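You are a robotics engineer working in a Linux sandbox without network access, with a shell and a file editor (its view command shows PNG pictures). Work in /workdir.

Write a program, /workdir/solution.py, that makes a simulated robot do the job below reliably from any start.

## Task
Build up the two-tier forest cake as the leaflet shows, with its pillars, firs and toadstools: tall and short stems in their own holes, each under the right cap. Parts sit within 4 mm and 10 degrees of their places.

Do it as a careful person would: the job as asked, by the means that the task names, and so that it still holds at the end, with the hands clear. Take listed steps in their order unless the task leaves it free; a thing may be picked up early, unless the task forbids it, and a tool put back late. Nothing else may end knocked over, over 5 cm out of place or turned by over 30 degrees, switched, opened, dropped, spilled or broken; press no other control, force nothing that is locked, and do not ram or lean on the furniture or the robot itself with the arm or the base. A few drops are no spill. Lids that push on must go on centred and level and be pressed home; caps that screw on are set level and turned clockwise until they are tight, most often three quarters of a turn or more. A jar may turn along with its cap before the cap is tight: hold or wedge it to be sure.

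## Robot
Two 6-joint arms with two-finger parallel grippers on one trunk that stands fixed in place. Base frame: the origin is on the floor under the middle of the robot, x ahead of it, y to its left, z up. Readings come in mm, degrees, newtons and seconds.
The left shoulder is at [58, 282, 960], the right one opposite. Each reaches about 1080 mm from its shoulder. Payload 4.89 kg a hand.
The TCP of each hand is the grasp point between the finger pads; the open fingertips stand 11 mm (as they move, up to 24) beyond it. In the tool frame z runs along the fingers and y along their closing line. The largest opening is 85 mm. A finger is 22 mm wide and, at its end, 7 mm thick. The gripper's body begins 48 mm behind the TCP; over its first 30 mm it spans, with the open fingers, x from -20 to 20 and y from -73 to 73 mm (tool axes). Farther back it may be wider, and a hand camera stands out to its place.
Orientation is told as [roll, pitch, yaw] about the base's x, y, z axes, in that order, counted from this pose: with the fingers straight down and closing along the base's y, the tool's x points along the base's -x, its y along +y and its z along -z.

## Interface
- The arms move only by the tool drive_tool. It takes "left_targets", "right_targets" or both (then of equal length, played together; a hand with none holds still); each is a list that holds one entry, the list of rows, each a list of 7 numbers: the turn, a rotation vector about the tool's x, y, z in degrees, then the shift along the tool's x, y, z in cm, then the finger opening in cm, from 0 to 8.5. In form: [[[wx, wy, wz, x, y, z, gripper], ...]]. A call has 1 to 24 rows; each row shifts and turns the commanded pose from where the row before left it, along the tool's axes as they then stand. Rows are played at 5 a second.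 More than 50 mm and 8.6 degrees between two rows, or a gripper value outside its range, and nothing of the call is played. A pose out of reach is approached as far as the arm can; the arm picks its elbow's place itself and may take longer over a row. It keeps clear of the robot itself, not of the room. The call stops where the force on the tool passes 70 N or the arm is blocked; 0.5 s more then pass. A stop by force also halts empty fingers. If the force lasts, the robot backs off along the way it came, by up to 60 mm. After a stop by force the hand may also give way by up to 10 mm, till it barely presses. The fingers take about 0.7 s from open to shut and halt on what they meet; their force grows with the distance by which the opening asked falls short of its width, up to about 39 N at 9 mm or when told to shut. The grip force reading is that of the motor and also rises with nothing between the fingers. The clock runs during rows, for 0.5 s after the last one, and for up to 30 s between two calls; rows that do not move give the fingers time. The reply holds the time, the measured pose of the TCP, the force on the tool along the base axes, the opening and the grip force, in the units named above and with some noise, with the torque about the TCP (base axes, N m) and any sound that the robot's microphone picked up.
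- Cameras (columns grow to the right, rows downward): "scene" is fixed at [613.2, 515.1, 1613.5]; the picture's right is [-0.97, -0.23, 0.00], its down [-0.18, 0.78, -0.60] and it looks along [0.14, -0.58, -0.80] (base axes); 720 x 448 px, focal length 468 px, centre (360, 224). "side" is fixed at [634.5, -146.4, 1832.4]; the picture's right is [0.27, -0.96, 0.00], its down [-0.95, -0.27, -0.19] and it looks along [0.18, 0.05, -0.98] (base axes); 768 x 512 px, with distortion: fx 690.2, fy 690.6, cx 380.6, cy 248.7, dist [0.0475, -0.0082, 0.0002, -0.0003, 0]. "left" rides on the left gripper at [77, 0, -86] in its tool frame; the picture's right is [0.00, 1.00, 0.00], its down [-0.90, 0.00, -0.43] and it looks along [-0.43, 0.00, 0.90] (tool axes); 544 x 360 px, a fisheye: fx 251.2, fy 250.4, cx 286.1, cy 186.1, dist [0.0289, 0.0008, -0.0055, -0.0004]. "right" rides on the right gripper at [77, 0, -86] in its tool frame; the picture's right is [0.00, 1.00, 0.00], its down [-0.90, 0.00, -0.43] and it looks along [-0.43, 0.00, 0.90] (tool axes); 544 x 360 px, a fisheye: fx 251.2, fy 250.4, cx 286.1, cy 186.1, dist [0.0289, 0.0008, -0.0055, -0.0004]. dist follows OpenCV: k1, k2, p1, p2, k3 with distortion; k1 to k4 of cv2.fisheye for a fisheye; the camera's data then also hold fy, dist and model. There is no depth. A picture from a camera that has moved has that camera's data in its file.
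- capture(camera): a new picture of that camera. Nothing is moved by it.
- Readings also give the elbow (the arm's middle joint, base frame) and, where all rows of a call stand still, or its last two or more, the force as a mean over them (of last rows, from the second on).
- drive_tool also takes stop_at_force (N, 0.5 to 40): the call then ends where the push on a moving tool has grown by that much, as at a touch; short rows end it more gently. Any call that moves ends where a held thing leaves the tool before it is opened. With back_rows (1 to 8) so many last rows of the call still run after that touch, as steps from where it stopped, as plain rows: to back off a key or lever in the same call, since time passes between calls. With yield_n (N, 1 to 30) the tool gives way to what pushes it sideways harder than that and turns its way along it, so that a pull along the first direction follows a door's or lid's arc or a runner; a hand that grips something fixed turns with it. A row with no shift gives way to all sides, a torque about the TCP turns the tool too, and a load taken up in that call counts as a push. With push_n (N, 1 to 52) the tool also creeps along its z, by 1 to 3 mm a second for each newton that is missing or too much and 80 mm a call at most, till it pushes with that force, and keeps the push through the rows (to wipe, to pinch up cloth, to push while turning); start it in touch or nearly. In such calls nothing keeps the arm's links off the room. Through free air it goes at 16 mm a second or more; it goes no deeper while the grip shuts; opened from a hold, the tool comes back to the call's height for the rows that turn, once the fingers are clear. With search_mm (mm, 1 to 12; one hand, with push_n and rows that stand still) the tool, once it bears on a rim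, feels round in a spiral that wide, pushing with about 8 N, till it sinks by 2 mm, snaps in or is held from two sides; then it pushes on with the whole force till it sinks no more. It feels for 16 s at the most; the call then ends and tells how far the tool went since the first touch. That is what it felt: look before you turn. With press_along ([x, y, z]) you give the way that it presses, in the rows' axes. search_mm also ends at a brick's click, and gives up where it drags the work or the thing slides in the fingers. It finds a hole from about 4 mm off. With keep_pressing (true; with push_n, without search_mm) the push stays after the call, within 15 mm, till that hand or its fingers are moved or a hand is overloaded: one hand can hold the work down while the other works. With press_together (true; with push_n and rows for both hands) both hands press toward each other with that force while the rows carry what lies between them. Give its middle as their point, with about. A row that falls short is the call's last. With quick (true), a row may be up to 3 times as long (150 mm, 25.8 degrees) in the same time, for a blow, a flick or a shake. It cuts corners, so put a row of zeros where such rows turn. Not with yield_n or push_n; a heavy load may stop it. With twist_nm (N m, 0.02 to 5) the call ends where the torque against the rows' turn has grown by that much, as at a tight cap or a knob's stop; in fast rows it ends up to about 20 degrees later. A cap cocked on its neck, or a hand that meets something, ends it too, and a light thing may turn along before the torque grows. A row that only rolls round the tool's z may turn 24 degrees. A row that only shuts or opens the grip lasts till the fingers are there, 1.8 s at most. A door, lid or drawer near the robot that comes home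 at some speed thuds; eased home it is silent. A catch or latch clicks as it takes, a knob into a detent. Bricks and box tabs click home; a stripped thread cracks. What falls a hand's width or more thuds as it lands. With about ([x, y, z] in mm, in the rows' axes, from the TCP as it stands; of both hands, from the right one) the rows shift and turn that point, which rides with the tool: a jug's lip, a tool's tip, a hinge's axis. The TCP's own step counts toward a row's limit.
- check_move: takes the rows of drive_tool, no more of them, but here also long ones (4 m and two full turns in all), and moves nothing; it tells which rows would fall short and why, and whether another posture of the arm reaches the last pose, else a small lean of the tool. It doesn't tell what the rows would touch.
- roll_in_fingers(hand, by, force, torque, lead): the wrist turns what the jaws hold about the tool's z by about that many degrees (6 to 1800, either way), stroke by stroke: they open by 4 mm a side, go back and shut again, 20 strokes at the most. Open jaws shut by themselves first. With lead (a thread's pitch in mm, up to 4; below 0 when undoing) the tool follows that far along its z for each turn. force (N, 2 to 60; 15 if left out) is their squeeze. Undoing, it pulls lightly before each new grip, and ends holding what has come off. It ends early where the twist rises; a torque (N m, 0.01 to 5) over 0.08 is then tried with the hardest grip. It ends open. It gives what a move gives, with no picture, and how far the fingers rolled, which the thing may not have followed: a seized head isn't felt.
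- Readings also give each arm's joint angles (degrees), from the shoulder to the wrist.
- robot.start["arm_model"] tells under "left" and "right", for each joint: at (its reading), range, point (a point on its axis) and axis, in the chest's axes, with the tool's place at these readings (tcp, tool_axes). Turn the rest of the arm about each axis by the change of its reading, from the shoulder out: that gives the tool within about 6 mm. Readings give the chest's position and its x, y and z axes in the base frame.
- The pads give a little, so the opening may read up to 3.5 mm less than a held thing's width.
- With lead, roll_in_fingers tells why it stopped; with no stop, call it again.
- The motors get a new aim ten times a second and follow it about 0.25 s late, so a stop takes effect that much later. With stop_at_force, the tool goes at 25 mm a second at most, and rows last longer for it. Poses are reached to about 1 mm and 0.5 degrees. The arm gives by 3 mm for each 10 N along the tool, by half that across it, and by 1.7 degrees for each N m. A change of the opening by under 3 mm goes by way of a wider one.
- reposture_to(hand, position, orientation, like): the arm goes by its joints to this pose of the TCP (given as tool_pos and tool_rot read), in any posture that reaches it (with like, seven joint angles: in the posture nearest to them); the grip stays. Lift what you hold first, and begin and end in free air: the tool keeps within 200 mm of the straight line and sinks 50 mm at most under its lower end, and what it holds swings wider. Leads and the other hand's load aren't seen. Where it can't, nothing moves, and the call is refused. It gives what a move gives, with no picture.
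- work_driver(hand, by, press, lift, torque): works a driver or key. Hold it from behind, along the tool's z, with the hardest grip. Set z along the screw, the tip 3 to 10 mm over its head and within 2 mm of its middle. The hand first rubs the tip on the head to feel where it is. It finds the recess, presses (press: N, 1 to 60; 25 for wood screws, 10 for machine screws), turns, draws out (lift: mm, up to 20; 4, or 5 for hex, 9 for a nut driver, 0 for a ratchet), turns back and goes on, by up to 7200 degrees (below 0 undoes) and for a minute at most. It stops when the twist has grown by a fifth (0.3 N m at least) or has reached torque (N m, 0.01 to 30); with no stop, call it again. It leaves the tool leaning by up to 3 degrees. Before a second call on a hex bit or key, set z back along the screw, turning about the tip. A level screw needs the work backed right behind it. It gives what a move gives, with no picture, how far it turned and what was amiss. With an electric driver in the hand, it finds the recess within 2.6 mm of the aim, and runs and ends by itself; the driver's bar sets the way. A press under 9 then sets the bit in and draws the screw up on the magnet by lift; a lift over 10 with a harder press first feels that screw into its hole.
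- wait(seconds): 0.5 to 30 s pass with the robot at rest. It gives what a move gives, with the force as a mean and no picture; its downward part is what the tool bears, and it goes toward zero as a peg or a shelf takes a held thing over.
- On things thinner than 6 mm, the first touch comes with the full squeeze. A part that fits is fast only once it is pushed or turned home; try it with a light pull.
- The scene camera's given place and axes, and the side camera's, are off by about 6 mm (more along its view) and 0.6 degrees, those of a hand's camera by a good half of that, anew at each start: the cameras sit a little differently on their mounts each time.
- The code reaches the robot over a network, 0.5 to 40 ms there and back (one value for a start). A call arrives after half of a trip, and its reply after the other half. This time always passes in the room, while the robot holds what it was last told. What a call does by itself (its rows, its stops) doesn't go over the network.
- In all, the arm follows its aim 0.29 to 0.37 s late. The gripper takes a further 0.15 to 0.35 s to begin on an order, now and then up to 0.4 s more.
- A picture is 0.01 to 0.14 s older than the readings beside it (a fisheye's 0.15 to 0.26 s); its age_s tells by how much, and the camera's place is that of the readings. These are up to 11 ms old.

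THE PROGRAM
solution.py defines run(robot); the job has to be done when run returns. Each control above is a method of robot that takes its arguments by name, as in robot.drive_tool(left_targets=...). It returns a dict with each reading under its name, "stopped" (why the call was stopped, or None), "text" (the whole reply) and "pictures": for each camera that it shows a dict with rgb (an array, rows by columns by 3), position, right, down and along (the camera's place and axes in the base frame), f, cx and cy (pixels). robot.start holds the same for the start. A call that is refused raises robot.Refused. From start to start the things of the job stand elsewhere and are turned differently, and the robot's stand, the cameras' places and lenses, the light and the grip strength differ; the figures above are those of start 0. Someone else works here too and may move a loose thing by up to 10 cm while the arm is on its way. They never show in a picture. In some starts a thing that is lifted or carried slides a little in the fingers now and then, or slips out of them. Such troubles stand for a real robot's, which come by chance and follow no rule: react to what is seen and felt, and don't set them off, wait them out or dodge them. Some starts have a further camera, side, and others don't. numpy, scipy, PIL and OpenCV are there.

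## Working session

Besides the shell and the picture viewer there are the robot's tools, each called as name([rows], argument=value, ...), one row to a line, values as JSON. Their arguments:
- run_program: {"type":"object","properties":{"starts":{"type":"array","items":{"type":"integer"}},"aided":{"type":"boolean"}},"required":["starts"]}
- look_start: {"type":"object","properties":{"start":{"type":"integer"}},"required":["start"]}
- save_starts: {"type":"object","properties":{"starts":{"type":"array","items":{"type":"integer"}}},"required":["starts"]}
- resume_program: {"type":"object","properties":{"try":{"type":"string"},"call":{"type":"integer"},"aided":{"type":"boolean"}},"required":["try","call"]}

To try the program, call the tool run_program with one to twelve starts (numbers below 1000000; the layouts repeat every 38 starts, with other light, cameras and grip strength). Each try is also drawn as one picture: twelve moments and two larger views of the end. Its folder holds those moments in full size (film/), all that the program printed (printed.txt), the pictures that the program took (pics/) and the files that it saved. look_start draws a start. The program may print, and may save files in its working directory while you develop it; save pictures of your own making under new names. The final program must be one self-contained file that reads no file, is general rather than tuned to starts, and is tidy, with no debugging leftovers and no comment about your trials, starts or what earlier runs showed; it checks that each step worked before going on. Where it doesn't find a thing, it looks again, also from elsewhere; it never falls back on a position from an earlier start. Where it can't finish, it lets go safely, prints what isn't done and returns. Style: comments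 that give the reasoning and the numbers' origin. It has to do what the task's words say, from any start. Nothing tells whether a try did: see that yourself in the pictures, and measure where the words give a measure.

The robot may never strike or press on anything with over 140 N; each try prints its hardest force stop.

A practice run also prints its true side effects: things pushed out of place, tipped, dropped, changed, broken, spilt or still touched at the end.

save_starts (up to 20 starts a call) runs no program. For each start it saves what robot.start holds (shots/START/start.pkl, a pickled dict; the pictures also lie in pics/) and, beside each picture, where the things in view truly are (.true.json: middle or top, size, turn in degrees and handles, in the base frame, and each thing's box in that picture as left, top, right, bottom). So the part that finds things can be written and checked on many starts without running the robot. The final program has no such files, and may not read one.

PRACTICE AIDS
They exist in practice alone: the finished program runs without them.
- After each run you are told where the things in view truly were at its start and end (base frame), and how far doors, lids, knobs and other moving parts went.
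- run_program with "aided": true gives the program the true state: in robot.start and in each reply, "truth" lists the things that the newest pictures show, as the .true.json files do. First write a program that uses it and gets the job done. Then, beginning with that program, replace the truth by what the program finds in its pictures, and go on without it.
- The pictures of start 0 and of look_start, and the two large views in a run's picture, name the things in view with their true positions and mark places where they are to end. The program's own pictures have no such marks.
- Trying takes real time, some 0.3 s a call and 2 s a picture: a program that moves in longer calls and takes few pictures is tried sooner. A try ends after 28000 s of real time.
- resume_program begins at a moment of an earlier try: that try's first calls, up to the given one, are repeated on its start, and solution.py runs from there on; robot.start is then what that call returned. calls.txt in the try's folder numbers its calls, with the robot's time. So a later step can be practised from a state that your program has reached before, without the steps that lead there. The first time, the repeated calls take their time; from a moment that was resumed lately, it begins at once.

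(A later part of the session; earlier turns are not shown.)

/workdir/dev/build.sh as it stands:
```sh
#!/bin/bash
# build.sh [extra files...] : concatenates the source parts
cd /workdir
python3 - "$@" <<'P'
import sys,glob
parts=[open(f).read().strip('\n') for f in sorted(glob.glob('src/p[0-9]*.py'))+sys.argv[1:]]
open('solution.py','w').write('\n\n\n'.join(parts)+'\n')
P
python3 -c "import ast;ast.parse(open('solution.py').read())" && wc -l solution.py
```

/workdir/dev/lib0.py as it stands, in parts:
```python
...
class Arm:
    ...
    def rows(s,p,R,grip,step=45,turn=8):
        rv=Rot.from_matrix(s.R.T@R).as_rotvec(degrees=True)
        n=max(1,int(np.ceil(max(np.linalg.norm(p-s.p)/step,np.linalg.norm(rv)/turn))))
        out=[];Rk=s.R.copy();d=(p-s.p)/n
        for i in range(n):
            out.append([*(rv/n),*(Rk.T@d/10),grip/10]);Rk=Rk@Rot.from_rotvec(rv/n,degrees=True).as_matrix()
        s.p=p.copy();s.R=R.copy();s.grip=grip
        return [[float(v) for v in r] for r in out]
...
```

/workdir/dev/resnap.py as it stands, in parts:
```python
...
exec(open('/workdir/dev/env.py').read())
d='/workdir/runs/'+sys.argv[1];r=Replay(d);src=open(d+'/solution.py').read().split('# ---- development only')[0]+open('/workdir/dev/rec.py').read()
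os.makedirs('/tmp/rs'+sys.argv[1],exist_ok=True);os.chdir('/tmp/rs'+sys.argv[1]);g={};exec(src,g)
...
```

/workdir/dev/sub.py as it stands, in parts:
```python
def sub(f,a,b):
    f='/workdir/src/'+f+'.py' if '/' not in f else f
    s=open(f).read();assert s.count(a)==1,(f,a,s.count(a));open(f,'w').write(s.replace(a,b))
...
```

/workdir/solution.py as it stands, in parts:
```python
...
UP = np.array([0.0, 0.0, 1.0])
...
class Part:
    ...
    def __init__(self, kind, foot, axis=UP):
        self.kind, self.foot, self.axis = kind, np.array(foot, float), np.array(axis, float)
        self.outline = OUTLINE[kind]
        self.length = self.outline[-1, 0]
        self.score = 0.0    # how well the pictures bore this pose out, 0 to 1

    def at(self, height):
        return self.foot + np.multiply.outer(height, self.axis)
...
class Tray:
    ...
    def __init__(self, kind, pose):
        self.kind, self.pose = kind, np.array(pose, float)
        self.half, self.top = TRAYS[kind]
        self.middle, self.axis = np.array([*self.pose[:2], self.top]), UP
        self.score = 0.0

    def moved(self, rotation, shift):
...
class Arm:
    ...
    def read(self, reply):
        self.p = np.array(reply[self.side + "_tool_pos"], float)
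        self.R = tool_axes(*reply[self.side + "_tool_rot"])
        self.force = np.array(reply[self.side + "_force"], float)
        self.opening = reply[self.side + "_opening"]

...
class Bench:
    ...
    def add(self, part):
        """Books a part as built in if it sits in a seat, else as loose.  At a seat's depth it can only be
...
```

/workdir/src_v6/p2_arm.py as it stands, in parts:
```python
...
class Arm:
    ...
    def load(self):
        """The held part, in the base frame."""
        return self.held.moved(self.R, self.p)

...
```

```bash
cd /workdir && sed -n 1,330p src/p7_job.py
```

```text
# ---------------------------------------------------------------------------------------------
# Looking over the table
# ---------------------------------------------------------------------------------------------
# Where the survey looks on each side of the cake: ahead and aside of its middle, and from which
# azimuth and elevation.  Every spot of the table is then seen from at least three directions.
SURVEY = ((-130, 230, 180, 65), (60, 230, 60, 70), (-130, 400, 135, 60), (60, 400, 90, 60), (-30, 300, -100, 55))


class Surveyor(Rig):
    """Keeps the bench up to date with what the hand cameras show."""

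    def spot(self, ahead, aside, z):
        return np.array([[self.bench.cake[0] + ahead, self.bench.cake[1] + aside, z]])

    def look_at(self, points, azimuth, elevation, distance=260.0):
        """A picture of a place: from an empty hand, and from the one on that side of the cake, if it can."""
        side = 1 if points[0, 1] + 100 * heading(azimuth)[1] > self.bench.cake[1] else -1
        arms = sorted(self.arms, key=lambda arm: (bool(arm.held), arm.sign != side))
        return self.observe(arms, points, looking_from(azimuth, elevation), distance)

    def overview(self):
        """Finds the cake in a picture from each hand; if need be, the hands move on outward."""
        for ahead, aside in ((700.0, 190.0), (620.0, 420.0), (780.0, 300.0)):
            views = []
            for arm in self.arms:
                self.travel(arm, np.array([ahead, arm.sign * aside - 90.0, 1060.0]), tool_axes(0, 0, 0))
                views.append(self.shoot(arm))
                views[-1].retint(table_tint(views[-1]))
            middle = find_cake(views)
            if middle is not None:
                return middle
        raise Trouble("the cake is nowhere in sight")

    def survey(self):
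        """Finds the cake, calibrates the hand cameras on its holes, and finds the trays and the parts."""
        bench = self.bench
        bench.cake = np.append(self.overview(), 0.0)
        close, wide = [], []
        for arm in self.arms:
            for azimuth, elevation in ((180, 89), (180, 50), (90, 50), (20, 62)):
                cost = looking_from(arm.sign * azimuth, elevation)
                close.append((arm, self.observe([arm], self.spot(0, 0, CAKE_TOP + 1), cost, 215.0)))
            for ahead, aside, azimuth, elevation in SURVEY:
                cost = looking_from(arm.sign * azimuth, elevation)
                wide.append((arm, self.observe([arm], self.spot(ahead, arm.sign * aside, TABLE + 30), cost, 260.0)))
        pose, score = match_holes([view for _, view in close[:2] + close[4:6]], CAKE_HOLES, bench.cake, 16, np.arange(0.0, 360, 2))
        if score < 0.35:
            raise Trouble("the cake's holes are not where its board is")
        bench.cake, misfit = calibrate(pose, close)
        if misfit > 0.8:
            raise Trouble("the pictures of the cake's holes do not agree")
        for arm in self.arms:
            own = [view for owner, view in close + wide if owner is arm]
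            arm.tint = board_tint(own, bench)
            for view in own:
                view.remount(arm.mount)
                view.retint(arm.tint)
        views = [view for _, view in close + wide]
        self.take_stock(views)
        bench.table = find_table(views, bench)

    def take_stock(self, views, around=None):
        """Brings the bench up to date with pictures: what is no longer there is struck off, and what is
        missing is looked for round a point, or else round its tray and then all over the table."""
        bench = self.bench
        self.locate_cake(views)
        for kind in TRAYS:
            tray = bench.trays.get(kind)
            if tray:
                tray = fit(tray, facing(views, tray.middle, 6), bench, leeway(2, 0, 0, 1))
            if not tray or tray.sight > 1.5:
                tray = tray if tray and tray.score > 0.3 else find_tray(kind, views, bench)
                bench.trays.update({kind: tray} if tray else {})
        for seat in SEATS[::-1]:    # what bears another part is in its place as long as that is
            if seat in bench.built and not any(seat in above.bases for above in bench.built):
                self.review(bench.built[seat], views)
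        for part in list(bench.loose):
            self.review(part, views)
        if around is not None:
            find_parts(STOCK, views, bench, around, (200, 200))
        else:
            for kind, kinds, half in (("rack", RACK_KINDS, (220, 220)), ("slate", SLATE_KINDS, (360, 220))):
                if kind in bench.trays:
                    find_parts(kinds, views, bench, bench.trays[kind].pose, half)
            find_parts(STOCK, views, bench, bench.cake, (280, 520))
        bench.surveyed = sum(bench.missing().values()) <= sum(bool(arm.held) for arm in self.arms)

    def review(self, part, views):
        """Fits a part anew if the views show enough of its place, and strikes it off if it is not there."""
        views = [view for view in facing(views, part.middle, 6) if norm(view.eye - part.middle) < 340]
        if Match(part, views, self.bench, [part]).sight > 1.2:
            self.bench.remove(part)
            found = confirm(part, views, self.bench, known=True)
            if found:
                self.bench.add(found)
            else:
                self.bench.last_seen = part.middle

    def locate_cake(self, views):
        """Follows the cake, which slides easily, by its open holes.  Returns how many were seen."""
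        bench = self.bench
        pose, count = relocate(bench.cake, bench.open_holes(), views, bench)
        bench.move_cake(pose)
        return count

    def check_cake(self):
        """Looks whether the cake is still where it was; seen from above, its outline then scores 0.4 or more."""
        bench, view = self.bench, self.look_at(self.spot(0, 0, CAKE_TOP), 180, 70)
        cake = fit(Part("cake", [*bench.cake[:2], TABLE]), [view], bench, leeway(1.0, 0.3, 0.1))
        if cake.score < 0.35 or norm(cake.foot[:2] - bench.cake[:2]) > 4:
            self.regain_cake(110.0)

    def regain_cake(self, search):
        """Finds the cake after a shift of up to search mm, by its open holes and the bores of its pillars."""
        bench = self.bench
        bench.surveyed = False
        views = [self.look_at(self.spot(0, 0, CAKE_TOP), azimuth, 75, 260.0) for azimuth in (100, 180, 260)]
        holes = bench.open_holes() + [(seat.foot + OUTLINE["pillar"][-1, 0] * UP, SMALL_HOLE) for seat in PILLARS if seat in bench.built]
        pose, score = match_holes(views, holes, bench.cake, search, bench.cake[2] + np.arange(-40.0, 40.1, 0.5))
        if score < 0.3:
            raise Trouble("the cake's holes are not found again")
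        bench.move_cake(pose)
        self.take_stock(views, bench.cake)

    def search(self):
        """Looks for missing parts: round the place where one was last seen, then all over the table,
        and each time from other directions."""
        self.bench.surveyed = False
        for shift in (0, 60, 200):
            if self.bench.last_seen is not None:
                place = np.append(self.bench.last_seen[:2], self.bench.floor(self.bench.last_seen[None])[0] + 15)
                self.take_stock([self.look_at(place[None], shift + azimuth, 60, 230.0) for azimuth in (60, 180, 300)], place)
            if self.bench.missing():
                self.take_stock([self.look_at(self.spot(ahead, side * aside, TABLE + 30), side * (azimuth + shift), elevation)
                                 for side in (1, -1) for ahead, aside, azimuth, elevation in SURVEY + ((100, 90, 40, 70), (-150, 90, 160, 55))])
            if not self.bench.missing():
                return
        raise Stuck("cannot find " + ", ".join(self.bench.missing()))

    def inspect(self):
        """Looks at the cake from all round; a part that does not sit right counts as loose again."""
        views = [self.look_at(self.spot(*(50 * heading(azimuth))[:2], CAKE_TOP + 10), azimuth, 40, 215.0) for azimuth in (70, 150, 210, 290)]
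        self.take_stock(views, self.bench.cake)

    def places_of_rest(self, part):
        """Poses in which a part can be left for a while: in holes of the rack that are seen to be open
        and of its size, and on bare table beside the trays and in front of the cake."""
        bench, kind, places = self.bench, part.kind, []
        others = np.vstack([other.rings().reshape(-1, 3) for other in bench.parts([part])])
        for tray in bench.trays.values():
            try:
                view = self.look_at(tray.middle[None], 180, 80)
            except Trouble:     # the other tray may do
                continue
            if tray.kind == "rack" and kind in RACK_KINDS:
                seen = sight_holes(view, tray.pose, [(mouth, hole_radius(kind)) for mouth in RACK_MOUTHS], 4.0)[1]
                places += [Part(kind, mouth - rack_depth(kind) * UP) for mouth in seen]
            beside = [(x, y, TABLE) * np.append(np.add(tray.half, 55), 1) for x in (-1, 0, 1) for y in (-1, 0, 1) if x or y]
            in_front = self.spot(0, 0, TABLE) + (BOARD_RADIUS + 55) * heading(np.sign(tray.pose[1] - bench.cake[1]) * 145)
            for spot in np.vstack([on_table(tray.pose, beside), in_front]):
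                if kind in RACK_KINDS:
                    poses = [lying(kind, spot, way, bench) for way in heading(np.arange(0.0, 360, 90))]
                else:
                    poses = [Part(kind, spot)]
                for pose in poses:
                    under = (pose.rings()[:, :, None] + 12 * heading(np.arange(0, 360, 90))).reshape(-1, 3) * [1, 1, 0] + TABLE * UP
                    if (np.all(bench.floor(under) == TABLE) and bench.within_table(under, 25.0)
                            and cKDTree(others[:, :2]).query(under[:, :2])[0].min() > 15
                            and np.percentile(colour_map([view], "cream", under), 5) > 0.15):
                        places.append(pose)
        return places


# ---------------------------------------------------------------------------------------------
# Handling one part
# ---------------------------------------------------------------------------------------------
TOUCH = 4.0         # N; well over the force readings' noise, and too little to shift the cake
PUSH = 9.0          # N, to get a part past the chamfer of its hole
HOVER = 14.0        # a part waits so far over its hole while it is measured; it may have slid a little
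STANDOFF = 70.0     # from so far a hand comes to take a part from the other, and so far it backs off
# A peg's tip is 2.6 mm thinner than its hole on each side.  A miss is mostly across the closing line.
OFFSETS_TO_TRY = ((0, 0), (2.5, 0), (-2.5, 0), (0, 2.2), (0, -2.2), (4.5, 0), (-4.5, 0), (2.5, 2.5), (-2.5, -2.5), (2.5, -2.5), (-2.5, 2.5))


class Handler(Surveyor):
    """Takes parts and puts them down."""

    def recheck(self, part, views):
        """Fits a loose part anew; unless it stands, also end for end, as its two ends look much alike."""
        guesses = [part]
        if part.lean > 45 and part.kind in RACK_KINDS:
            guesses.append(lying(part.kind, part.middle, unit(-part.axis * [1, 1, 0]), self.bench))
        self.bench.remove(part)
        self.bench.last_seen = part.middle
        found = list(filter(None, (confirm(guess, views, self.bench, known=True) for guess in guesses)))
        part = max(found, key=lambda part: part.score) if found else None
        if not part or Match(part, views[-1:], self.bench).score < 0.15:
            raise Trouble(f"a {guesses[0].kind} is no longer where it was")
        self.bench.add(part)
        return part

    def grasp(self, part, plan):
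        """Shuts the fingers on a part where it is.  The last look comes just before they go down."""
        bench, arm, grip = self.bench, plan.arm, plan.grip
        p, R = poses_for(grip.held, as_gripped(part, grip), np.array(plan.azimuth))
        later = unit(p + R @ CAMERA + 60 * UP - part.middle)

        def cost(outward):
            """The part's flank, from a direction well apart from that of the last look."""
            return abs(angle_between(outward, later) - 55) + 40 * dot(outward, part.axis) ** 2 + 30 * np.maximum(0.6 - outward[:, 2], 0)

        views = [self.observe([arm, self.other(arm)], part.at(np.array([0.6, 0.8, 1.0]) * part.length), cost, 180.0, [part])]
        arm.set_grip(grip.opening)
        relief = bench.relief()
        self.travel(arm, p + UP * relief.lift(*arm.cloud(p, R)), R, relief, descend=False)
        views.append(self.shoot(arm))
        seen = self.recheck(part, views)
        part, relief = as_gripped(seen, grip), bench.relief([] if grip.skew else [seen])

        # The azimuth that keeps the hand turned as it is, or one close by.
        offsets = np.arange(-15.0, 16.0, 5.0)
        costs, p, R = rate_poses(arm, grip, part, bearing(np.array(across(part.axis)) @ R[:, 1]) + offsets, bench, relief, 3.0)
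        k = np.argmin(costs + abs(offsets) / 10)
        p, R = p[k], R[k]
        if np.isinf(costs[k]) or angle_between(R[:, 2], arm.R[:, 2]) > 25:
            raise Trouble(f"the {part.kind} lies otherwise than it seemed, and needs another grip")
        bench.remove(seen)
        above = np.append(p[:2], arm.p[2])
        arm.settle(above, R, 0.8, 2)
        if arm.move(p, R, stop_at_force=TOUCH) and arm.p[2] > p[2] + 2.5:
            arm.move(above, R)
            raise Trouble(f"the fingers met something on their way to the {part.kind}")
        arm.settle(p, R)
        arm.set_grip(0.0)
        width = arm.opening
        if not grip.width - 4.5 < width < 2 * part.outline[:, 1].clip(0, grip.width / 2 + 3).max() + 2:
            arm.set_grip(max(grip.opening, width + PLAY))
            arm.move(above, R)
            raise Trouble(f"the fingers shut to {width:.1f} mm on a {part.kind}")
        arm.origin, arm.taken = part, (arm.p, arm.R)
        arm.hold(part)
        # The pads centre the part, and line a long one up between them.
        held, height = arm.held, (grip.held.at(grip.height) - arm.held.foot) @ arm.held.axis
        axis = held.axis if part.kind in CAPS else unit(held.axis * [1, 0, 1])
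        arm.held = Part(part.kind, held.at(height) * [1, 0, 1] - height * axis, axis)

    def pick(self, part, plan):
        """Takes a part, and draws it out of any hole that it stands in."""
        arm = plan.arm
        self.grasp(part, plan)
        arm.move(arm.p + UP * (self.bench.floor(part.foot[None])[0] - part.foot[2] + 8).clip(8), step=10.0)
        self.check_hold(arm)

    def check_hold(self, arm):
        if arm.held and arm.opening < 4.0:
            kind, self.bench.last_seen, arm.held = arm.held.kind, arm.p, None
            raise Trouble(f"the {kind} has slipped out of the fingers")

    def watch(self, arm, below, elevation, shun=None):
        """Pictures of a held part and of a point below it: from the other hand, which looks along the
        closing line, since the part slides across that, if it can get there; and from the holding hand."""
        def cost(outward):
            level = unit(outward * [1, 1, 0])
            aside = np.degrees(np.arccos(abs(level @ arm.R[:, 1]).clip(0, 1)))
            repeat = 0 if shun is None else np.maximum(60 - angle_between(outward, shun), 0)
            return abs(90 - angle_between(outward, UP) - elevation) + 0.4 * abs(aside - 20) + repeat

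        points = np.vstack([arm.load().at(np.array([-1.0, 4.0, 9.0])), below])
        try:
            views = [self.observe([self.other(arm)], points, cost, 175.0)]
        except Trouble:
            views = []
            self.park(self.other(arm))
        views.append(self.shoot(arm))
        self.check_hold(arm)
        return views

    def seat_in_fingers(self, arm, views):
        """The held part as the pictures show it, or None.  The fingers centre it along their closing line;
        across that it may have slid, and it may have swung about the line.  The less the pictures show of
        it, the better a changed pose has to fit; a cap's dome looks nearly the same at any swing."""
        x, y, z = arm.R.T
        expected, pivot = arm.load(), arm.p + (fingertip(arm.opening) - 7) * z
        firm = 3.0 if expected.kind in CAPS else 1.0
        spin = [2.0 * expected.axis] if isinstance(expected, Tier) else []
        ways = freedoms([2.5 * x, 2.5 * z, 0.3 * y], [5 * y / firm, np.cross(y, expected.axis), *spin])
        best = (0.17, None)
        for angle, slide in itertools.product((0, -12, 12, -25, 25, -40, 40), (0, -6, 6, 13, -13)):
            swung = expected.moved(turn(angle * y), pivot - turn(angle * y) @ pivot - slide * expected.axis)
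            part = fit(swung, views, self.bench, ways)
            change = 0.0015 * firm * angle_between(part.axis, expected.axis) + 0.004 * norm(part.middle - expected.middle)
            best = max(best, (part.score - change / max(part.sight, 0.3) ** 2, part), key=lambda pair: pair[0])
        return best[1]

    def gauge(self, arm, views, look_again=None):
        """Measures how the part sits in the fingers.  Their own edges can pass for the part's, so a marked
        change is believed only with a further picture from elsewhere."""
        part, expected = self.seat_in_fingers(arm, views), arm.load()
        if look_again and (not part or angle_between(part.axis, expected.axis) > 6 or norm((part.foot - expected.foot)[:2]) > 5):
            views += look_again(unit(views[0].eye - expected.foot))[:-1]
            part = self.seat_in_fingers(arm, views)
        if not part:
            raise Trouble(f"the {expected.kind} cannot be made out in the fingers")
        arm.hold(part)
        for view in views:
            view.load = part

    def free_air(self, aside):
        """A place in front of the cake and above it, which both hands reach from any side."""
        return np.array([self.bench.cake[0] - 190, aside, 1000.0])

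    def gauge_pegs(self, arm):
        """Shows the tier's underside to the other hand."""
        R = turn(UP * wrap(180 - bearing(-arm.R[:, 2]))) @ arm.R if arm.R[2, 2] > -0.99 else arm.R
        self.travel(arm, self.free_air(arm.sign * 40) - R @ arm.held.foot, R)
        views = self.watch(arm, np.zeros((0, 3)), -30)
        body = fit(self.seat_in_fingers(arm, views) or arm.load(), views, self.bench, leeway(2, 3, 4))
        trials = [Tier(body.foot, body.axis, heading(angle)) for angle in np.arange(0.0, 90, 4)]
        arm.hold(max(trials, key=lambda tier: Match(tier, views[:1], self.bench).scatter(leeway(0.5, 0.5, 0.3, 2), 0.8)[1]))
        self.gauge(arm, views)

    def hand_over(self, giver):
        """Rights an upturned cap: the other hand takes it from the side of its dome, with its fingers
        crosswise to the giver's.  Returns that hand."""
        taker, kind = self.other(giver), giver.held.kind
        width = 2 * giver.held.outline[:, 1].max()
        # The hands face each other on a slant of 20 degrees each way; square on, both wrists would flip over.
        offered = Part(kind, self.free_air(0.0) + 60 * UP, unit(heading(-110 * giver.sign) + 0.36 * UP))
        held = Part(kind, fingertip(width) * UP, -UP)
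        (p, R), (meeting, axes) = poses_for(giver.held, offered, AZIMUTHS), poses_for(held, offered, AZIMUTHS + 90)
```

```bash
cd /workdir && sed -n 330,660p src/p7_job.py
```

```text
        (p, R), (meeting, axes) = poses_for(giver.held, offered, AZIMUTHS), poses_for(held, offered, AZIMUTHS + 90)
        k = np.argmax(np.minimum(giver.joints(p, R)[1], taker.joints(meeting, axes)[1]))
        self.travel(giver, p[k], R[k])
        taker.set_grip(width + PLAY)
        self.travel(taker, meeting[k] - STANDOFF * axes[k, :, 2], axes[k])
        self.gauge(giver, [self.shoot(taker), self.shoot(giver)])
        p, R = poses_for(held, giver.load(), AZIMUTHS[k] + 90)
        taker.settle(p - 30 * R[:, 2], R)
        if not taker.move(p, R, stop_at_force=TOUCH):
            taker.set_grip(0.0)
        done = abs(taker.opening - width) < 4.5
        if done:
            taker.hold(giver.load())
            taker.origin = sitting(kind, giver.origin.middle, self.bench)
            taker.taken = poses_for(taker.held, taker.origin, np.array(0.0))
        self.visitor = giver if done else taker
        self.visitor.held = None
        self.visitor.set_grip(width + PLAY)
        self.visitor.move(self.visitor.p - STANDOFF * self.visitor.R[:, 2])
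        if not done:
            raise Trouble(f"the other hand did not get hold of the {kind}")
        return taker

    def poses_over(self, arm, goal, relief):
        """The tool poses in which the held part is at its goal, with their costs.  If the part has slid
        up, the fingertips end on the surface and it drops the last of the way."""
        azimuths = np.arange(0.0, 360, 7.5)
        if isinstance(goal, Tier):
            R = poses_for(arm.held, goal, np.array(0.0))[1]
            azimuths = bearing(goal.spoke) - bearing(R @ arm.held.spoke) + np.arange(0.0, 360, 90)
        return rate_poses(arm, Grip(0.0, arm.held, arm.opening, arm.opening + PLAY), goal, azimuths, self.bench, relief, DROP + 2)

    def pose_over(self, arm, goal, relief):
        """The best of them, and of equals the nearest."""
        costs, p, R = self.poses_over(arm, goal, relief)
        if np.isinf(costs.min()):
            raise Trouble(f"there is no room for the hand at the {goal.kind}'s place")
        k = np.argmin(costs + 0.01 * abs(arm.joints(p, R)[0] - arm.joints(arm.p, arm.R)[0]).max(axis=1))
        return p[k], R[k]

    def hover(self, arm, goal, depth):
        """Brings the held part over its goal."""
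        relief = self.bench.relief()
        p, R = self.pose_over(arm, goal, relief)
        self.travel(arm, p + (depth + HOVER) * UP, R, relief)

    @staticmethod
    def aligned(arm, goal):
        """The tool pose nearest to the present one in which the held part is at its goal."""
        R = swing(arm.R @ arm.held.axis, goal.axis) @ arm.R
        if isinstance(goal, Tier):
            R = turn(UP * wrap(bearing(goal.spoke) - bearing(R @ arm.held.spoke), 90)) @ R
        return goal.foot - R @ arm.held.foot, R

    def lower(self, arm, goal, depth, offset):
        """Lowers the held part by touch, offset mm across and along the closing line.  Returns whether it
        has gone in; if not, it is lifted off the rim again."""
        def short_of():
            return (arm.load().foot - goal.foot)[2]

        p, R = self.aligned(arm, goal)
        closing = unit(R[:, 1] * [1, 1, 0])
        p = p + offset[0] * np.cross(closing, UP) + offset[1] * closing
        arm.settle(np.append(p[:2], arm.p[2]), R, 1.5, 1)
        arm.settle(p + (depth + 3) * UP, R, 0.35)
        # At each stop the hand gives way to where the chamfer guides the part, and goes on from there.
        for force in (TOUCH, PUSH, PUSH):
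            before = short_of()
            arm.move(arm.p - (before + 3.5) * UP, step=10.0, stop_at_force=force)
            if short_of() < 2.0 or (force == PUSH and short_of() > before - 1.0):
                break
        self.check_hold(arm)
        if short_of() < np.clip(depth - 4.0, 4.0, 15.0):      # past the chamfers
            return True
        arm.move(arm.p + (depth + 3 - short_of()) * UP, step=15.0)
        return False

    def put(self, arm, aim, depth):
        """Puts the held part depth mm into a hole, or onto a pin.  aim gives the goal, corrected by any
        pictures that it is handed.  After a miss it is measured from elsewhere, and more offsets are tried."""
        goal, shun, misses = aim(), None, 0
        elevation = 0 if goal.kind == "tier" else 15 if goal.kind in CAPS else 30       # low enough to see under it
        if isinstance(goal, Tier):
            self.gauge_pegs(arm)
        for _ in range(6):
            self.hover(arm, goal, depth)
            watch = functools.partial(self.watch, arm, goal.at(np.array([depth + 1.0])), elevation)
            views = watch(shun)
            self.gauge(arm, views, watch)
            goal = aim(views)
            if angle_between(arm.load().axis, goal.axis) > 7:   # it has swung: straighten it, and look again
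                continue
            if any(self.lower(arm, goal, depth, offset) for offset in OFFSETS_TO_TRY[:1 + 2 * misses]):
                self.let_go(arm, goal)
                return
            arm.move(arm.p + (HOVER - 3) * UP)
            shun, misses = unit(views[0].eye - goal.foot), misses + 1
        raise Trouble(f"the {goal.kind} does not go into its place")

    def release(self, arm):
        """Opens, and rises clear of the part."""
        part, arm.held = arm.load(), None
        self.bench.last_seen = part.middle
        arm.set_grip(arm.opening + PLAY - 1)
        tip = (arm.p + fingertip(arm.opening) * arm.R[:, 2])[2] - PAD_HALF * abs(arm.R[2, 0])
        arm.move(arm.p + UP * max(part.rings()[..., 2].max() + 12 - tip, 20.0), step=15.0)

    def let_go(self, arm, goal):
        """Releases a part, and looks at how it has been left."""
        self.release(arm)
        part = confirm(goal, [self.shoot(hand) for hand in self.arms], self.bench, known=True)
        if not part:
            raise Trouble(f"the {goal.kind} is not seen where it was put")
        self.bench.add(part)

    def set_down(self, arm, p, R):
        """Goes down to a tool pose, or a little beyond it, till the held part bears on something."""
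        self.travel(arm, p + HOVER * UP, R, descend=False)
        arm.move(p - 4 * UP, R, stop_at_force=TOUCH)
        self.check_hold(arm)

    def put_down(self, arm, place):
        """Leaves the held part at a place of rest; a hole is measured anew in the pictures."""
        depth = self.bench.floor(place.foot[None])[0] - place.foot[2]

        def aim(views=()):
            hole = ((place.foot[2] + depth) * UP, hole_radius(place.kind))
            return Part(place.kind, [*relocate(place.foot * [1, 1, 0], [hole], views, self.bench)[0][:2], place.foot[2]])

        if depth > 5:
            self.put(arm, aim, depth)
        else:
            self.set_down(arm, *self.pose_over(arm, place, self.bench.relief()))
            self.let_go(arm, place)

    def empty(self, arm):
        """Gets a part out of the fingers after a trouble.  It goes where the hand has most room, and
        rather stands than lies; if that fails too, it is lowered by touch where it came from."""
        try:
            arm.follow([], rest=2)      # time for fingers that have lost it to shut
            self.check_hold(arm)
            places, relief = [arm.origin] + self.places_of_rest(arm.held), self.bench.relief()
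            self.put_down(arm, min(places, key=lambda place: self.poses_over(arm, place, relief)[0].min() + place.lean / 5))
        except Trouble as trouble:
            print("Trouble:", trouble)
            if arm.held:
                self.set_down(arm, *arm.taken)
                self.release(arm)


# ---------------------------------------------------------------------------------------------
# The job
# ---------------------------------------------------------------------------------------------
AWKWARD = 30.0      # easy plans cost about 10; from this cost on, handling a part twice may be safer
DRAW = 40.0         # how far the cake may be drawn nearer; the task lets things end 50 mm from their place


class Builder(Handler):
    """Builds the kit up in the leaflet's order."""

    def __init__(self, robot):
        super().__init__(robot)
        self.drawn = False      # whether the cake has been drawn nearer
        self.dead_ends = 0      # how often in a row no grip was found
        self.inspected = None   # how many parts were built in at the last inspection

    def goal(self, seat, views=()):
        """Where a seat's part has to go; pictures, if given, first correct what it goes into or onto."""
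        bench, bases = self.bench, seat.bases
        if views and not self.locate_cake(views) and not bases:
            if fit(Part("cake", [*bench.cake[:2], TABLE]), views, bench, leeway(0.5, 0.3, 0.1)).score < 0.1:
                raise Trouble("the cake is not seen in its place")
        for base in bases if views else []:
            bench.built[base] = fit(bench.built[base], views, bench, leeway(1.0, 0.3, 0.7))
            if bench.built[base].score < 0.12 and bench.built[base].sight > 0.5:
                self.bench.last_seen = bench.built.pop(base).middle
                raise Trouble(f"the {base.kind} is not seen in its place")
        tops = np.array([bench.built[base].at(bench.built[base].length) for base in bases])
        if seat is TIER:
            pose = fit_pose(bench.cake, np.array([[*base.mouth[:2], seat.mouth[2]] for base in PILLARS]), tops)[0]
            return Tier(on_table(pose, seat.foot), UP, heading(pose[2]))
        return Part(seat.kind, [*tops[0, :2], seat.foot[2]] if bases else on_table(bench.cake, seat.foot))

    def choose(self, seats):
        """The part for the first of some seats, and its plan.  Like parts are shared out among like
        seats at the least cost in all."""
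        alike = [seat for seat in seats if seat.kind == seats[0].kind]
        parts = [part for part in self.bench.loose if part.kind == seats[0].kind]
        plans = [plan_grips(self.arms, part, [self.goal(seat) for seat in alike], self.bench) for part in parts]
        order = min(itertools.permutations(range(len(parts)), len(alike)),
                    key=lambda order: sum(min(plans[n][k].cost, 500) * (1 + 0.01 * (k == 0)) for k, n in enumerate(order)))
        return parts[order[0]], plans[order[0]][0]

    def draw_nearer(self):
        """Draws the cake toward the robot by a pillar, along a way that is free."""
        bench, self.drawn = self.bench, True
        for way in heading(np.array([180.0, 160.0, 200.0, 140.0, 220.0])):
            middle = np.append(bench.cake[:2], 0) + DRAW * way
            rim = middle + (BOARD_RADIUS + 4) * heading(bearing(way) + np.arange(-90.0, 91, 3))
            if np.any(bench.floor(rim) > TABLE) or any(norm((part.rings() - middle)[..., :2]).min() < BOARD_RADIUS + 6 for part in bench.loose):
                continue
            # The farther a pillar stands from the line of the pull, the more the cake turns.
            for seat in sorted(PILLARS, key=lambda seat: norm(np.cross(way, (bench.built[seat].foot - middle) * [1, 1, 0]))):
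                pillar = bench.built[seat]
                plan = plan_grips(self.arms, pillar, [pillar], bench)[0]
                if plan.arm:
                    self.grasp(pillar, plan)
                    start = plan.arm.p
                    plan.arm.move(start + DRAW * way, step=4.0, stop_at_force=25.0)
                    bench.built[seat] = plan.arm.origin
                    bench.move_cake(bench.cake + (plan.arm.p - start) * [1, 1, 0])
                    self.release(plan.arm)
                    self.regain_cake(12.0)
                    return
        raise Stuck("a place on the cake is out of reach")

    def plan_detour(self, part, goal, direct):
        """The place of rest by way of which a part best gets to its goal, and the plan to take it there;
        or None and the direct plan.  Costs add up as squares: one awkward grip is worse than two fair ones.
        A skew grip leaves the part's pose in doubt, so it only serves to lay it down elsewhere."""
        bench, best, limit = self.bench, (None, direct), min(direct.cost - 2, 120.0)
        places = self.places_of_rest(part)
        for skew in (False, True):
            if skew:
                places = [place for place in places if place.lean > 45 and part.lean > 45 and limit > 2 * AWKWARD]
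            firsts = plan_grips(self.arms, part, places, bench, limit, skew)
            bench.remove(part)
            for place, first in sorted(zip(places, firsts), key=lambda pair: pair[1].cost):
                cost = first.cost + norm(place.foot - part.foot) / 100
                if cost < limit:
                    second = plan_grips(self.arms, place, [goal], bench, np.sqrt(limit ** 2 - cost ** 2))[0]
                    if second.arm:
                        best, limit = (place, first), np.hypot(cost, second.cost) - 1
            bench.add(part)
        return best

    def advance(self, seats):
        """Builds in the next part, or brings that a step nearer."""
        seat, goal = seats[0], self.goal(seats[0])
        part, plan = self.choose(seats)
        if seat in FIRS and not plan.arm and not self.drawn and not plan_grips(self.arms, goal, [goal], self.bench)[0].arm:
            self.draw_nearer()
            return
        place = None
        if part.upturned:
            plan = plan_grips(self.arms, part, [part], self.bench)[0]
        elif plan.cost > AWKWARD:
            place, plan = self.plan_detour(part, goal, plan)
        if not plan.arm:
            self.dead_ends += 1     # unless the part lies otherwise than it seemed: it is looked for anew
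            self.bench.remove(part)
            self.bench.last_seen = part.middle
            raise (Stuck if self.dead_ends > 2 else Trouble)("no grip has room for a " + seat.kind)
        plan.arm.setbacks[plan.grip.style] += 1     # unless all goes well
        self.pick(part, plan)
        arm = self.hand_over(plan.arm) if part.upturned else plan.arm
        if place:
            self.put_down(arm, place)
        else:
            self.bench.tried[seat] += 1
            self.put(arm, functools.partial(self.goal, seat), seat.depth)
        plan.arm.setbacks[plan.grip.style] = self.dead_ends = 0

    def recover(self):
        """Gets back to a known state: at the start, and after a trouble."""
        if any(arm.tint is None for arm in self.arms):
            self.survey()
        else:
            self.check_cake()
        for arm in self.arms:
            if arm.held:
                self.empty(arm)

    def build(self):
        """Works step by step.  The cake is inspected before the tier covers it, and at the end."""
        bench, troubled, troubles = self.bench, True, 0
        for _ in range(4 * len(SEATS)):
            try:
                if troubled:
                    self.recover()
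                troubled = False
                if bench.missing():
                    self.search()
                seats = next(filter(None, ([seat for seat in step if seat not in bench.built] for step in STEPS)), [])
                if seats in ([TIER], []) and self.inspected != len(bench.built):
                    self.inspect()
                    self.inspected = len(bench.built)
                elif seats:
                    self.inspected = None
                    self.advance(seats)
                else:
                    return
            except Trouble as trouble:
                print("Trouble:", trouble)
                troubled, troubles = True, troubles + 1
                if troubles == 15:
                    break
        raise Stuck("too many tries have come to nothing")

    def withdraw(self):
        """Lets go of anything that is still held, and takes the hands clear."""
        for arm in sorted(self.arms, key=lambda arm: not arm.held):
            try:
                if arm.held:
                    self.empty(arm)
                self.park(arm)
            except Trouble as trouble:
                print("Trouble:", trouble)


def run(robot):
    builder = Builder(robot)
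    try:
        builder.build()
    except Stuck as reason:
        print("Stopped:", reason)
    builder.withdraw()
    left = [seat.kind for seat in SEATS if seat not in builder.bench.built]
    print("Not built in: " + ", ".join(left) if left else "The cake is built.")
```

```bash
cd /workdir && dev/build.sh && (python3 -m pyflakes solution.py 2>&1 | head; python3 - <<'P'
import ast,re,collections
src=open('solution.py').read()
tree=ast.parse(src)
names=collections.Counter(re.findall(r'[A-Za-z_][A-Za-z_0-9]*',re.sub(r'#.*','',src)))
defs=set()
for n in ast.walk(tree):
    if isinstance(n,(ast.FunctionDef,ast.ClassDef)): defs.add(n.name)
    if isinstance(n,ast.Name) and isinstance(n.ctx,ast.Store): defs.add(n.id)
    if isinstance(n,ast.Attribute) and isinstance(n.ctx,ast.Store): defs.add(n.attr)
    if isinstance(n,ast.arg): defs.add(n.arg)
    if isinstance(n,ast.alias): defs.add(n.asname or n.name)
print('once:',[d for d in defs if names[d]<2])
# attributes stored but never loaded
st={n.attr for n in ast.walk(tree) if isinstance(n,ast.Attribute) and isinstance(n.ctx,ast.Store)}
ld={n.attr for n in ast.walk(tree) if isinstance(n,ast.Attribute) and isinstance(n.ctx,ast.Load)}
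print('stored only',st-ld)
# locals unused
for f in ast.walk(tree):
    if isinstance(f,ast.FunctionDef):
        s={n.id for n in ast.walk(f) if isinstance(n,ast.Name) and isinstance(n.ctx,ast.Store)}|{a.arg for a in f.args.args}
        l={n.id for n in ast.walk(f) if isinstance(n,ast.Name) and isinstance(n.ctx,ast.Load)}
        if s-l-{'_'}: print(f.name,s-l-{'_'})
print(max(map(len,src.split('\n'))), sum(len(l)>130 for l in src.split('\n')))
P
) ; cat dev/rec.py | head -120; cat dev/sub.py
```

```text
2155 solution.py
python3.13: No module named pyflakes
once: ['run']
stored only {'force'}
edges {'eye'}
144 14

# ---- development only -------------------------------------------------------------------------
import pickle as _pickle, traceback as _tb, time as _time
np.set_printoptions(precision=1,suppress=True,linewidth=200)
class Recorder:
    def __init__(s,robot):
        s._r=robot;s.start=robot.start;s.Refused=robot.Refused;s.log=[];s.clock=0
        _pickle.dump(robot.start,open('start.pk','wb'))
    def __getattr__(s,name):
        f=getattr(s._r,name)
        def call(**kw):
            r=f(**kw)
            q=dict(r);q['pictures']={c:{k:v for k,v in p.items() if k!='rgb'} for c,p in r.get('pictures',{}).items()}
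            if name=='capture' and _B[0]: q['state']=_snap(_B[0])
            s.log.append((name,kw,q));s.clock=r.get('clock',s.clock)
            if r.get('stopped') and 'stop_at_force' not in kw or 'search_mm' in kw or 'sound' in r['text'].lower(): say('  !',[l[:110] for l in r['text'].split('\n') if not l.startswith(('left_','right_','chest','clock','truth','left joints','right joints'))][:3])
            return r
        return call
_R=[None];_B=[None]
def _pt(p): return p and (p.kind,p.foot,p.axis,getattr(p,'spoke',None),p.score)
def _snap(b):
    B=b.bench
    return dict(table=B.table,cake=B.cake,trays={k:t.pose for k,t in B.trays.items()},loose=[_pt(p) for p in B.loose],built={SEATS.index(s):_pt(p) for s,p in B.built.items()},
        tried=[SEATS.index(s) for s in B.tried.elements()],arms=[(a.mount,a.tint,_pt(a.held),a.grip) for a in b.arms])
def say(*a): print(f'[{len(_R[0].log):4d} {_R[0].clock:5.0f}]',*a)
def _wrap(cls,name,before=None,after=None):
    f=getattr(cls,name)
    def g(self,*a,**k):
        c=before(self,*a,**k) if before else None
        r=f(self,*a,**k)
        if after: after(self,r,c,*a,**k)
        return r
    setattr(cls,name,g)
def _d(p): return f'{p.kind} {p.foot.round().astype(int)} lean {p.lean:.0f} sc {p.score:.2f}'
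def _g(g): q=g.held.at(g.height);return f"tilt {np.degrees(np.arctan2(g.held.axis[0],-g.held.axis[2])):.0f}@{g.height:.0f} ({q[0]:.0f},{fingertip(g.width)-q[2]:.0f})"+(f" SKEW {g.skew} open {g.opening:.0f}" if g.skew else "")
_wrap(Builder,'take_stock',None,lambda s,r,c,*a,**k:say('stock cake',s.bench.cake,'built',len(s.bench.built),'loose',len(s.bench.loose),'missing',dict(s.bench.missing()),*[(p.kind,round(float(p.score),2)) for p in s.bench.parts() if 0<p.score<.3]))
_wrap(Builder,'survey',None,lambda s,r,c:say('table',s.bench.table.ravel()))
_wrap(Builder,'grasp',lambda s,p,pl:say('PICK',_d(p),pl.arm.side[0],_g(pl.grip),f'cost {pl.cost:.0f}'),lambda s,r,c,p,pl:say(f'  got d {pl.arm.origin.middle-p.middle} sc {pl.arm.origin.score:.2f} open {pl.arm.opening}'))
_wrap(Builder,'gauge',lambda s,arm,v,*a:arm.held,lambda s,r,c,arm,v,*a:say('  gauge'+' TWICE'*(len(v)>2)+f' d {arm.held.foot-c.foot} ang {angle_between(arm.held.axis,c.axis):.1f} sc {v[0].load.score:.2f} sight {v[0].load.sight:.1f} eye {(v[0].eye-v[0].load.foot).round().astype(int)}'))
_wrap(Builder,'locate_cake',lambda s,v:s.bench.cake,lambda s,r,c,v:say(f'  cake d {s.bench.cake-c} holes {r}') if norm(s.bench.cake-c)>1.2 else None)
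_wrap(Builder,'lower',None,lambda s,r,c,arm,goal,depth,o:say(f'  lower {"in" if r else "MISS"} {o} short {(arm.load().foot-goal.foot)[2]:.1f} off {(arm.load().foot-goal.foot)[:2]} force {arm.force}'))
_wrap(Builder,'let_go',None,lambda s,r,c,arm,goal:say('  left',*[(f'd {p.middle-goal.middle} lean {p.lean:.1f} sc {p.score:.2f}','LOOSE'*(p in s.bench.loose)) for p in s.bench.parts() if p.kind==goal.kind and norm(p.middle-goal.middle)<25][0]))
for _n in ('put_down','plan_detour','empty','draw_nearer','regain_cake','search','inspect'): _wrap(Builder,_n,lambda s,*a,_n=_n:say(_n.upper()))
_wrap(Builder,'__init__',None,lambda s,r,c,robot:_B.__setitem__(0,s))
_run=run
def run(robot):
    r=_R[0]=Recorder(robot)
    try: _run(r)
    except Exception: _tb.print_exc(file=__import__('sys').stdout)
    finally:
        _pickle.dump(r.log,open('log.pk','wb'));print('calls',len(r.log),'pics',sum(n=='capture' for n,_,_ in r.log),'cpu',round(_time.process_time()),'MB',__import__('resource').getrusage(0).ru_maxrss//1024);print('\n'*2500)
def sub(f,a,b):
    f='/workdir/src/'+f+'.py' if '/' not in f else f
    s=open(f).read();assert s.count(a)==1,(f,a,s.count(a));open(f,'w').write(s.replace(a,b))
def between(f,a,b,new):
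    f='/workdir/src/'+f+'.py' if '/' not in f else f
    s=open(f).read();assert s.count(a)==1,(f,a,s.count(a));i=s.index(a);j=s.index(b,i) if b else len(s);open(f,'w').write(s[:i]+new+s[j:])
```

```bash
cd /workdir && python3 - <<'P'
import glob,pickle,collections,numpy as np
from scipy.spatial.transform import Rotation
c=collections.Counter();rows=[]
fs=glob.glob('shots/*/start.pkl')+glob.glob('runs/*/start.pk')
print(len(fs))
for f in fs:
    try: s=pickle.load(open(f,'rb'))
    except Exception as e: continue
    for side in ('left','right'):
        p=s['pictures'].get(side)
        if not p: c['none']+=1;continue
        c[(p.get('model'),p['rgb'].shape,len(p.get('dist',[])))]+=1
        R=Rotation.from_euler('xyz',s[side+'_tool_rot'],degrees=True).as_matrix()@np.diag([-1,1,-1])
        rows.append([*(R.T@(np.array(p['position'])-s[side+'_tool_pos'])),*(R.T@p['along']),p['f']])
print(c);rows=np.array(rows);print(rows.min(0).round(2),rows.max(0).round(2))
P
```

```text
136
Counter({('fisheye', (360, 544, 3), 4): 272})
[ 75.5   -1.1  -87.    -0.43  -0.     0.9  251.2 ] [ 78.3    1.   -85.    -0.43   0.     0.9  251.2 ]
```

```bash
cd /workdir && cat > dev/e.py <<'P'
exec(open('/workdir/dev/sub.py').read())
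sub('p2_arm','''        self.force = np.array(reply[self.side + "_force"], float)\n''','')
sub('/workdir/dev/rec.py',''' force {arm.force}''','')
sub('p7_job','''# A peg's tip is 2.6 mm thinner than its hole on each side.  A miss is mostly across the closing line.
OFFSETS_TO_TRY = ((0, 0), (2.5, 0), (-2.5, 0), (0, 2.2), (0, -2.2), (4.5, 0), (-4.5, 0), (2.5, 2.5), (-2.5, -2.5), (2.5, -2.5), (-2.5, 2.5))
''','''# A peg's tip is 2.6 mm thinner than its hole on each side.  The pads centre a part along their closing
# line, so the offsets across that line come first.
OFFSETS_TO_TRY = ((0, 0), (2.5, 0), (-2.5, 0), (0, 2.2), (0, -2.2), (4.5, 0), (-4.5, 0),
                  (2.5, 2.5), (-2.5, -2.5), (2.5, -2.5), (-2.5, 2.5))
''')
sub('p1_base','''        self.score = 0.0    # how well the pictures bore this pose out, 0 to 1
''','''        self.score = 0.0    # how well the pictures bore this pose out, 0 to 1
        self.sight = 0.0    # and how much of it they showed
''')
sub('p1_base','''        self.middle, self.axis = np.array([*self.pose[:2], self.top]), UP
        self.score = 0.0
''','''        self.middle, self.axis = np.array([*self.pose[:2], self.top]), UP
        self.score = self.sight = 0.0
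''')
P
python3 dev/e.py && dev/build.sh && awk 'length>128 {print FILENAME": "FNR": "length}' src/*.py; grep -n -i -E "trial|start [0-9]|earlier|debug|todo|seed" solution.py
```

```text
2157 solution.py
src/p1_base.py: 37: 142
src/p1_base.py: 265: 130
src/p4_bench.py: 42: 129
src/p4_bench.py: 169: 139
src/p5_find.py: 312: 133
src/p5_find.py: 321: 130
src/p5_find.py: 339: 139
src/p6_plan.py: 9: 134
src/p6_plan.py: 79: 130
src/p6_plan.py: 80: 132
src/p7_job.py: 46: 131
src/p7_job.py: 118: 137
src/p7_job.py: 135: 144
src/p7_job.py: 142: 141
src/p7_job.py: 166: 132
src/p7_job.py: 212: 136
src/p7_job.py: 301: 129
src/p7_job.py: 362: 130
src/p7_job.py: 531: 144
1105:        """The best of many trial steps, and its score."""
1106:        trials = SCATTER[:, :len(ways)] * np.linspace(0, 1.1, len(SCATTER))[:, None] ** 0.5
1107:        index = np.rint((self.slopes @ (trials @ ways).T - OFFSETS[0]) * 2).astype(int).clip(0, len(OFFSETS) - 1)
1110:        best = np.argmax(scores - 0.003 * dot(trials, trials))
1111:        return trials[best] @ ways, scores[best]
1827:        trials = [Tier(body.foot, body.axis, heading(angle)) for angle in np.arange(0.0, 90, 4)]
1828:        arm.hold(max(trials, key=lambda tier: Match(tier, views[:1], self.bench).scatter(leeway(0.5, 0.5, 0.3, 2), 0.8)[1]))
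```

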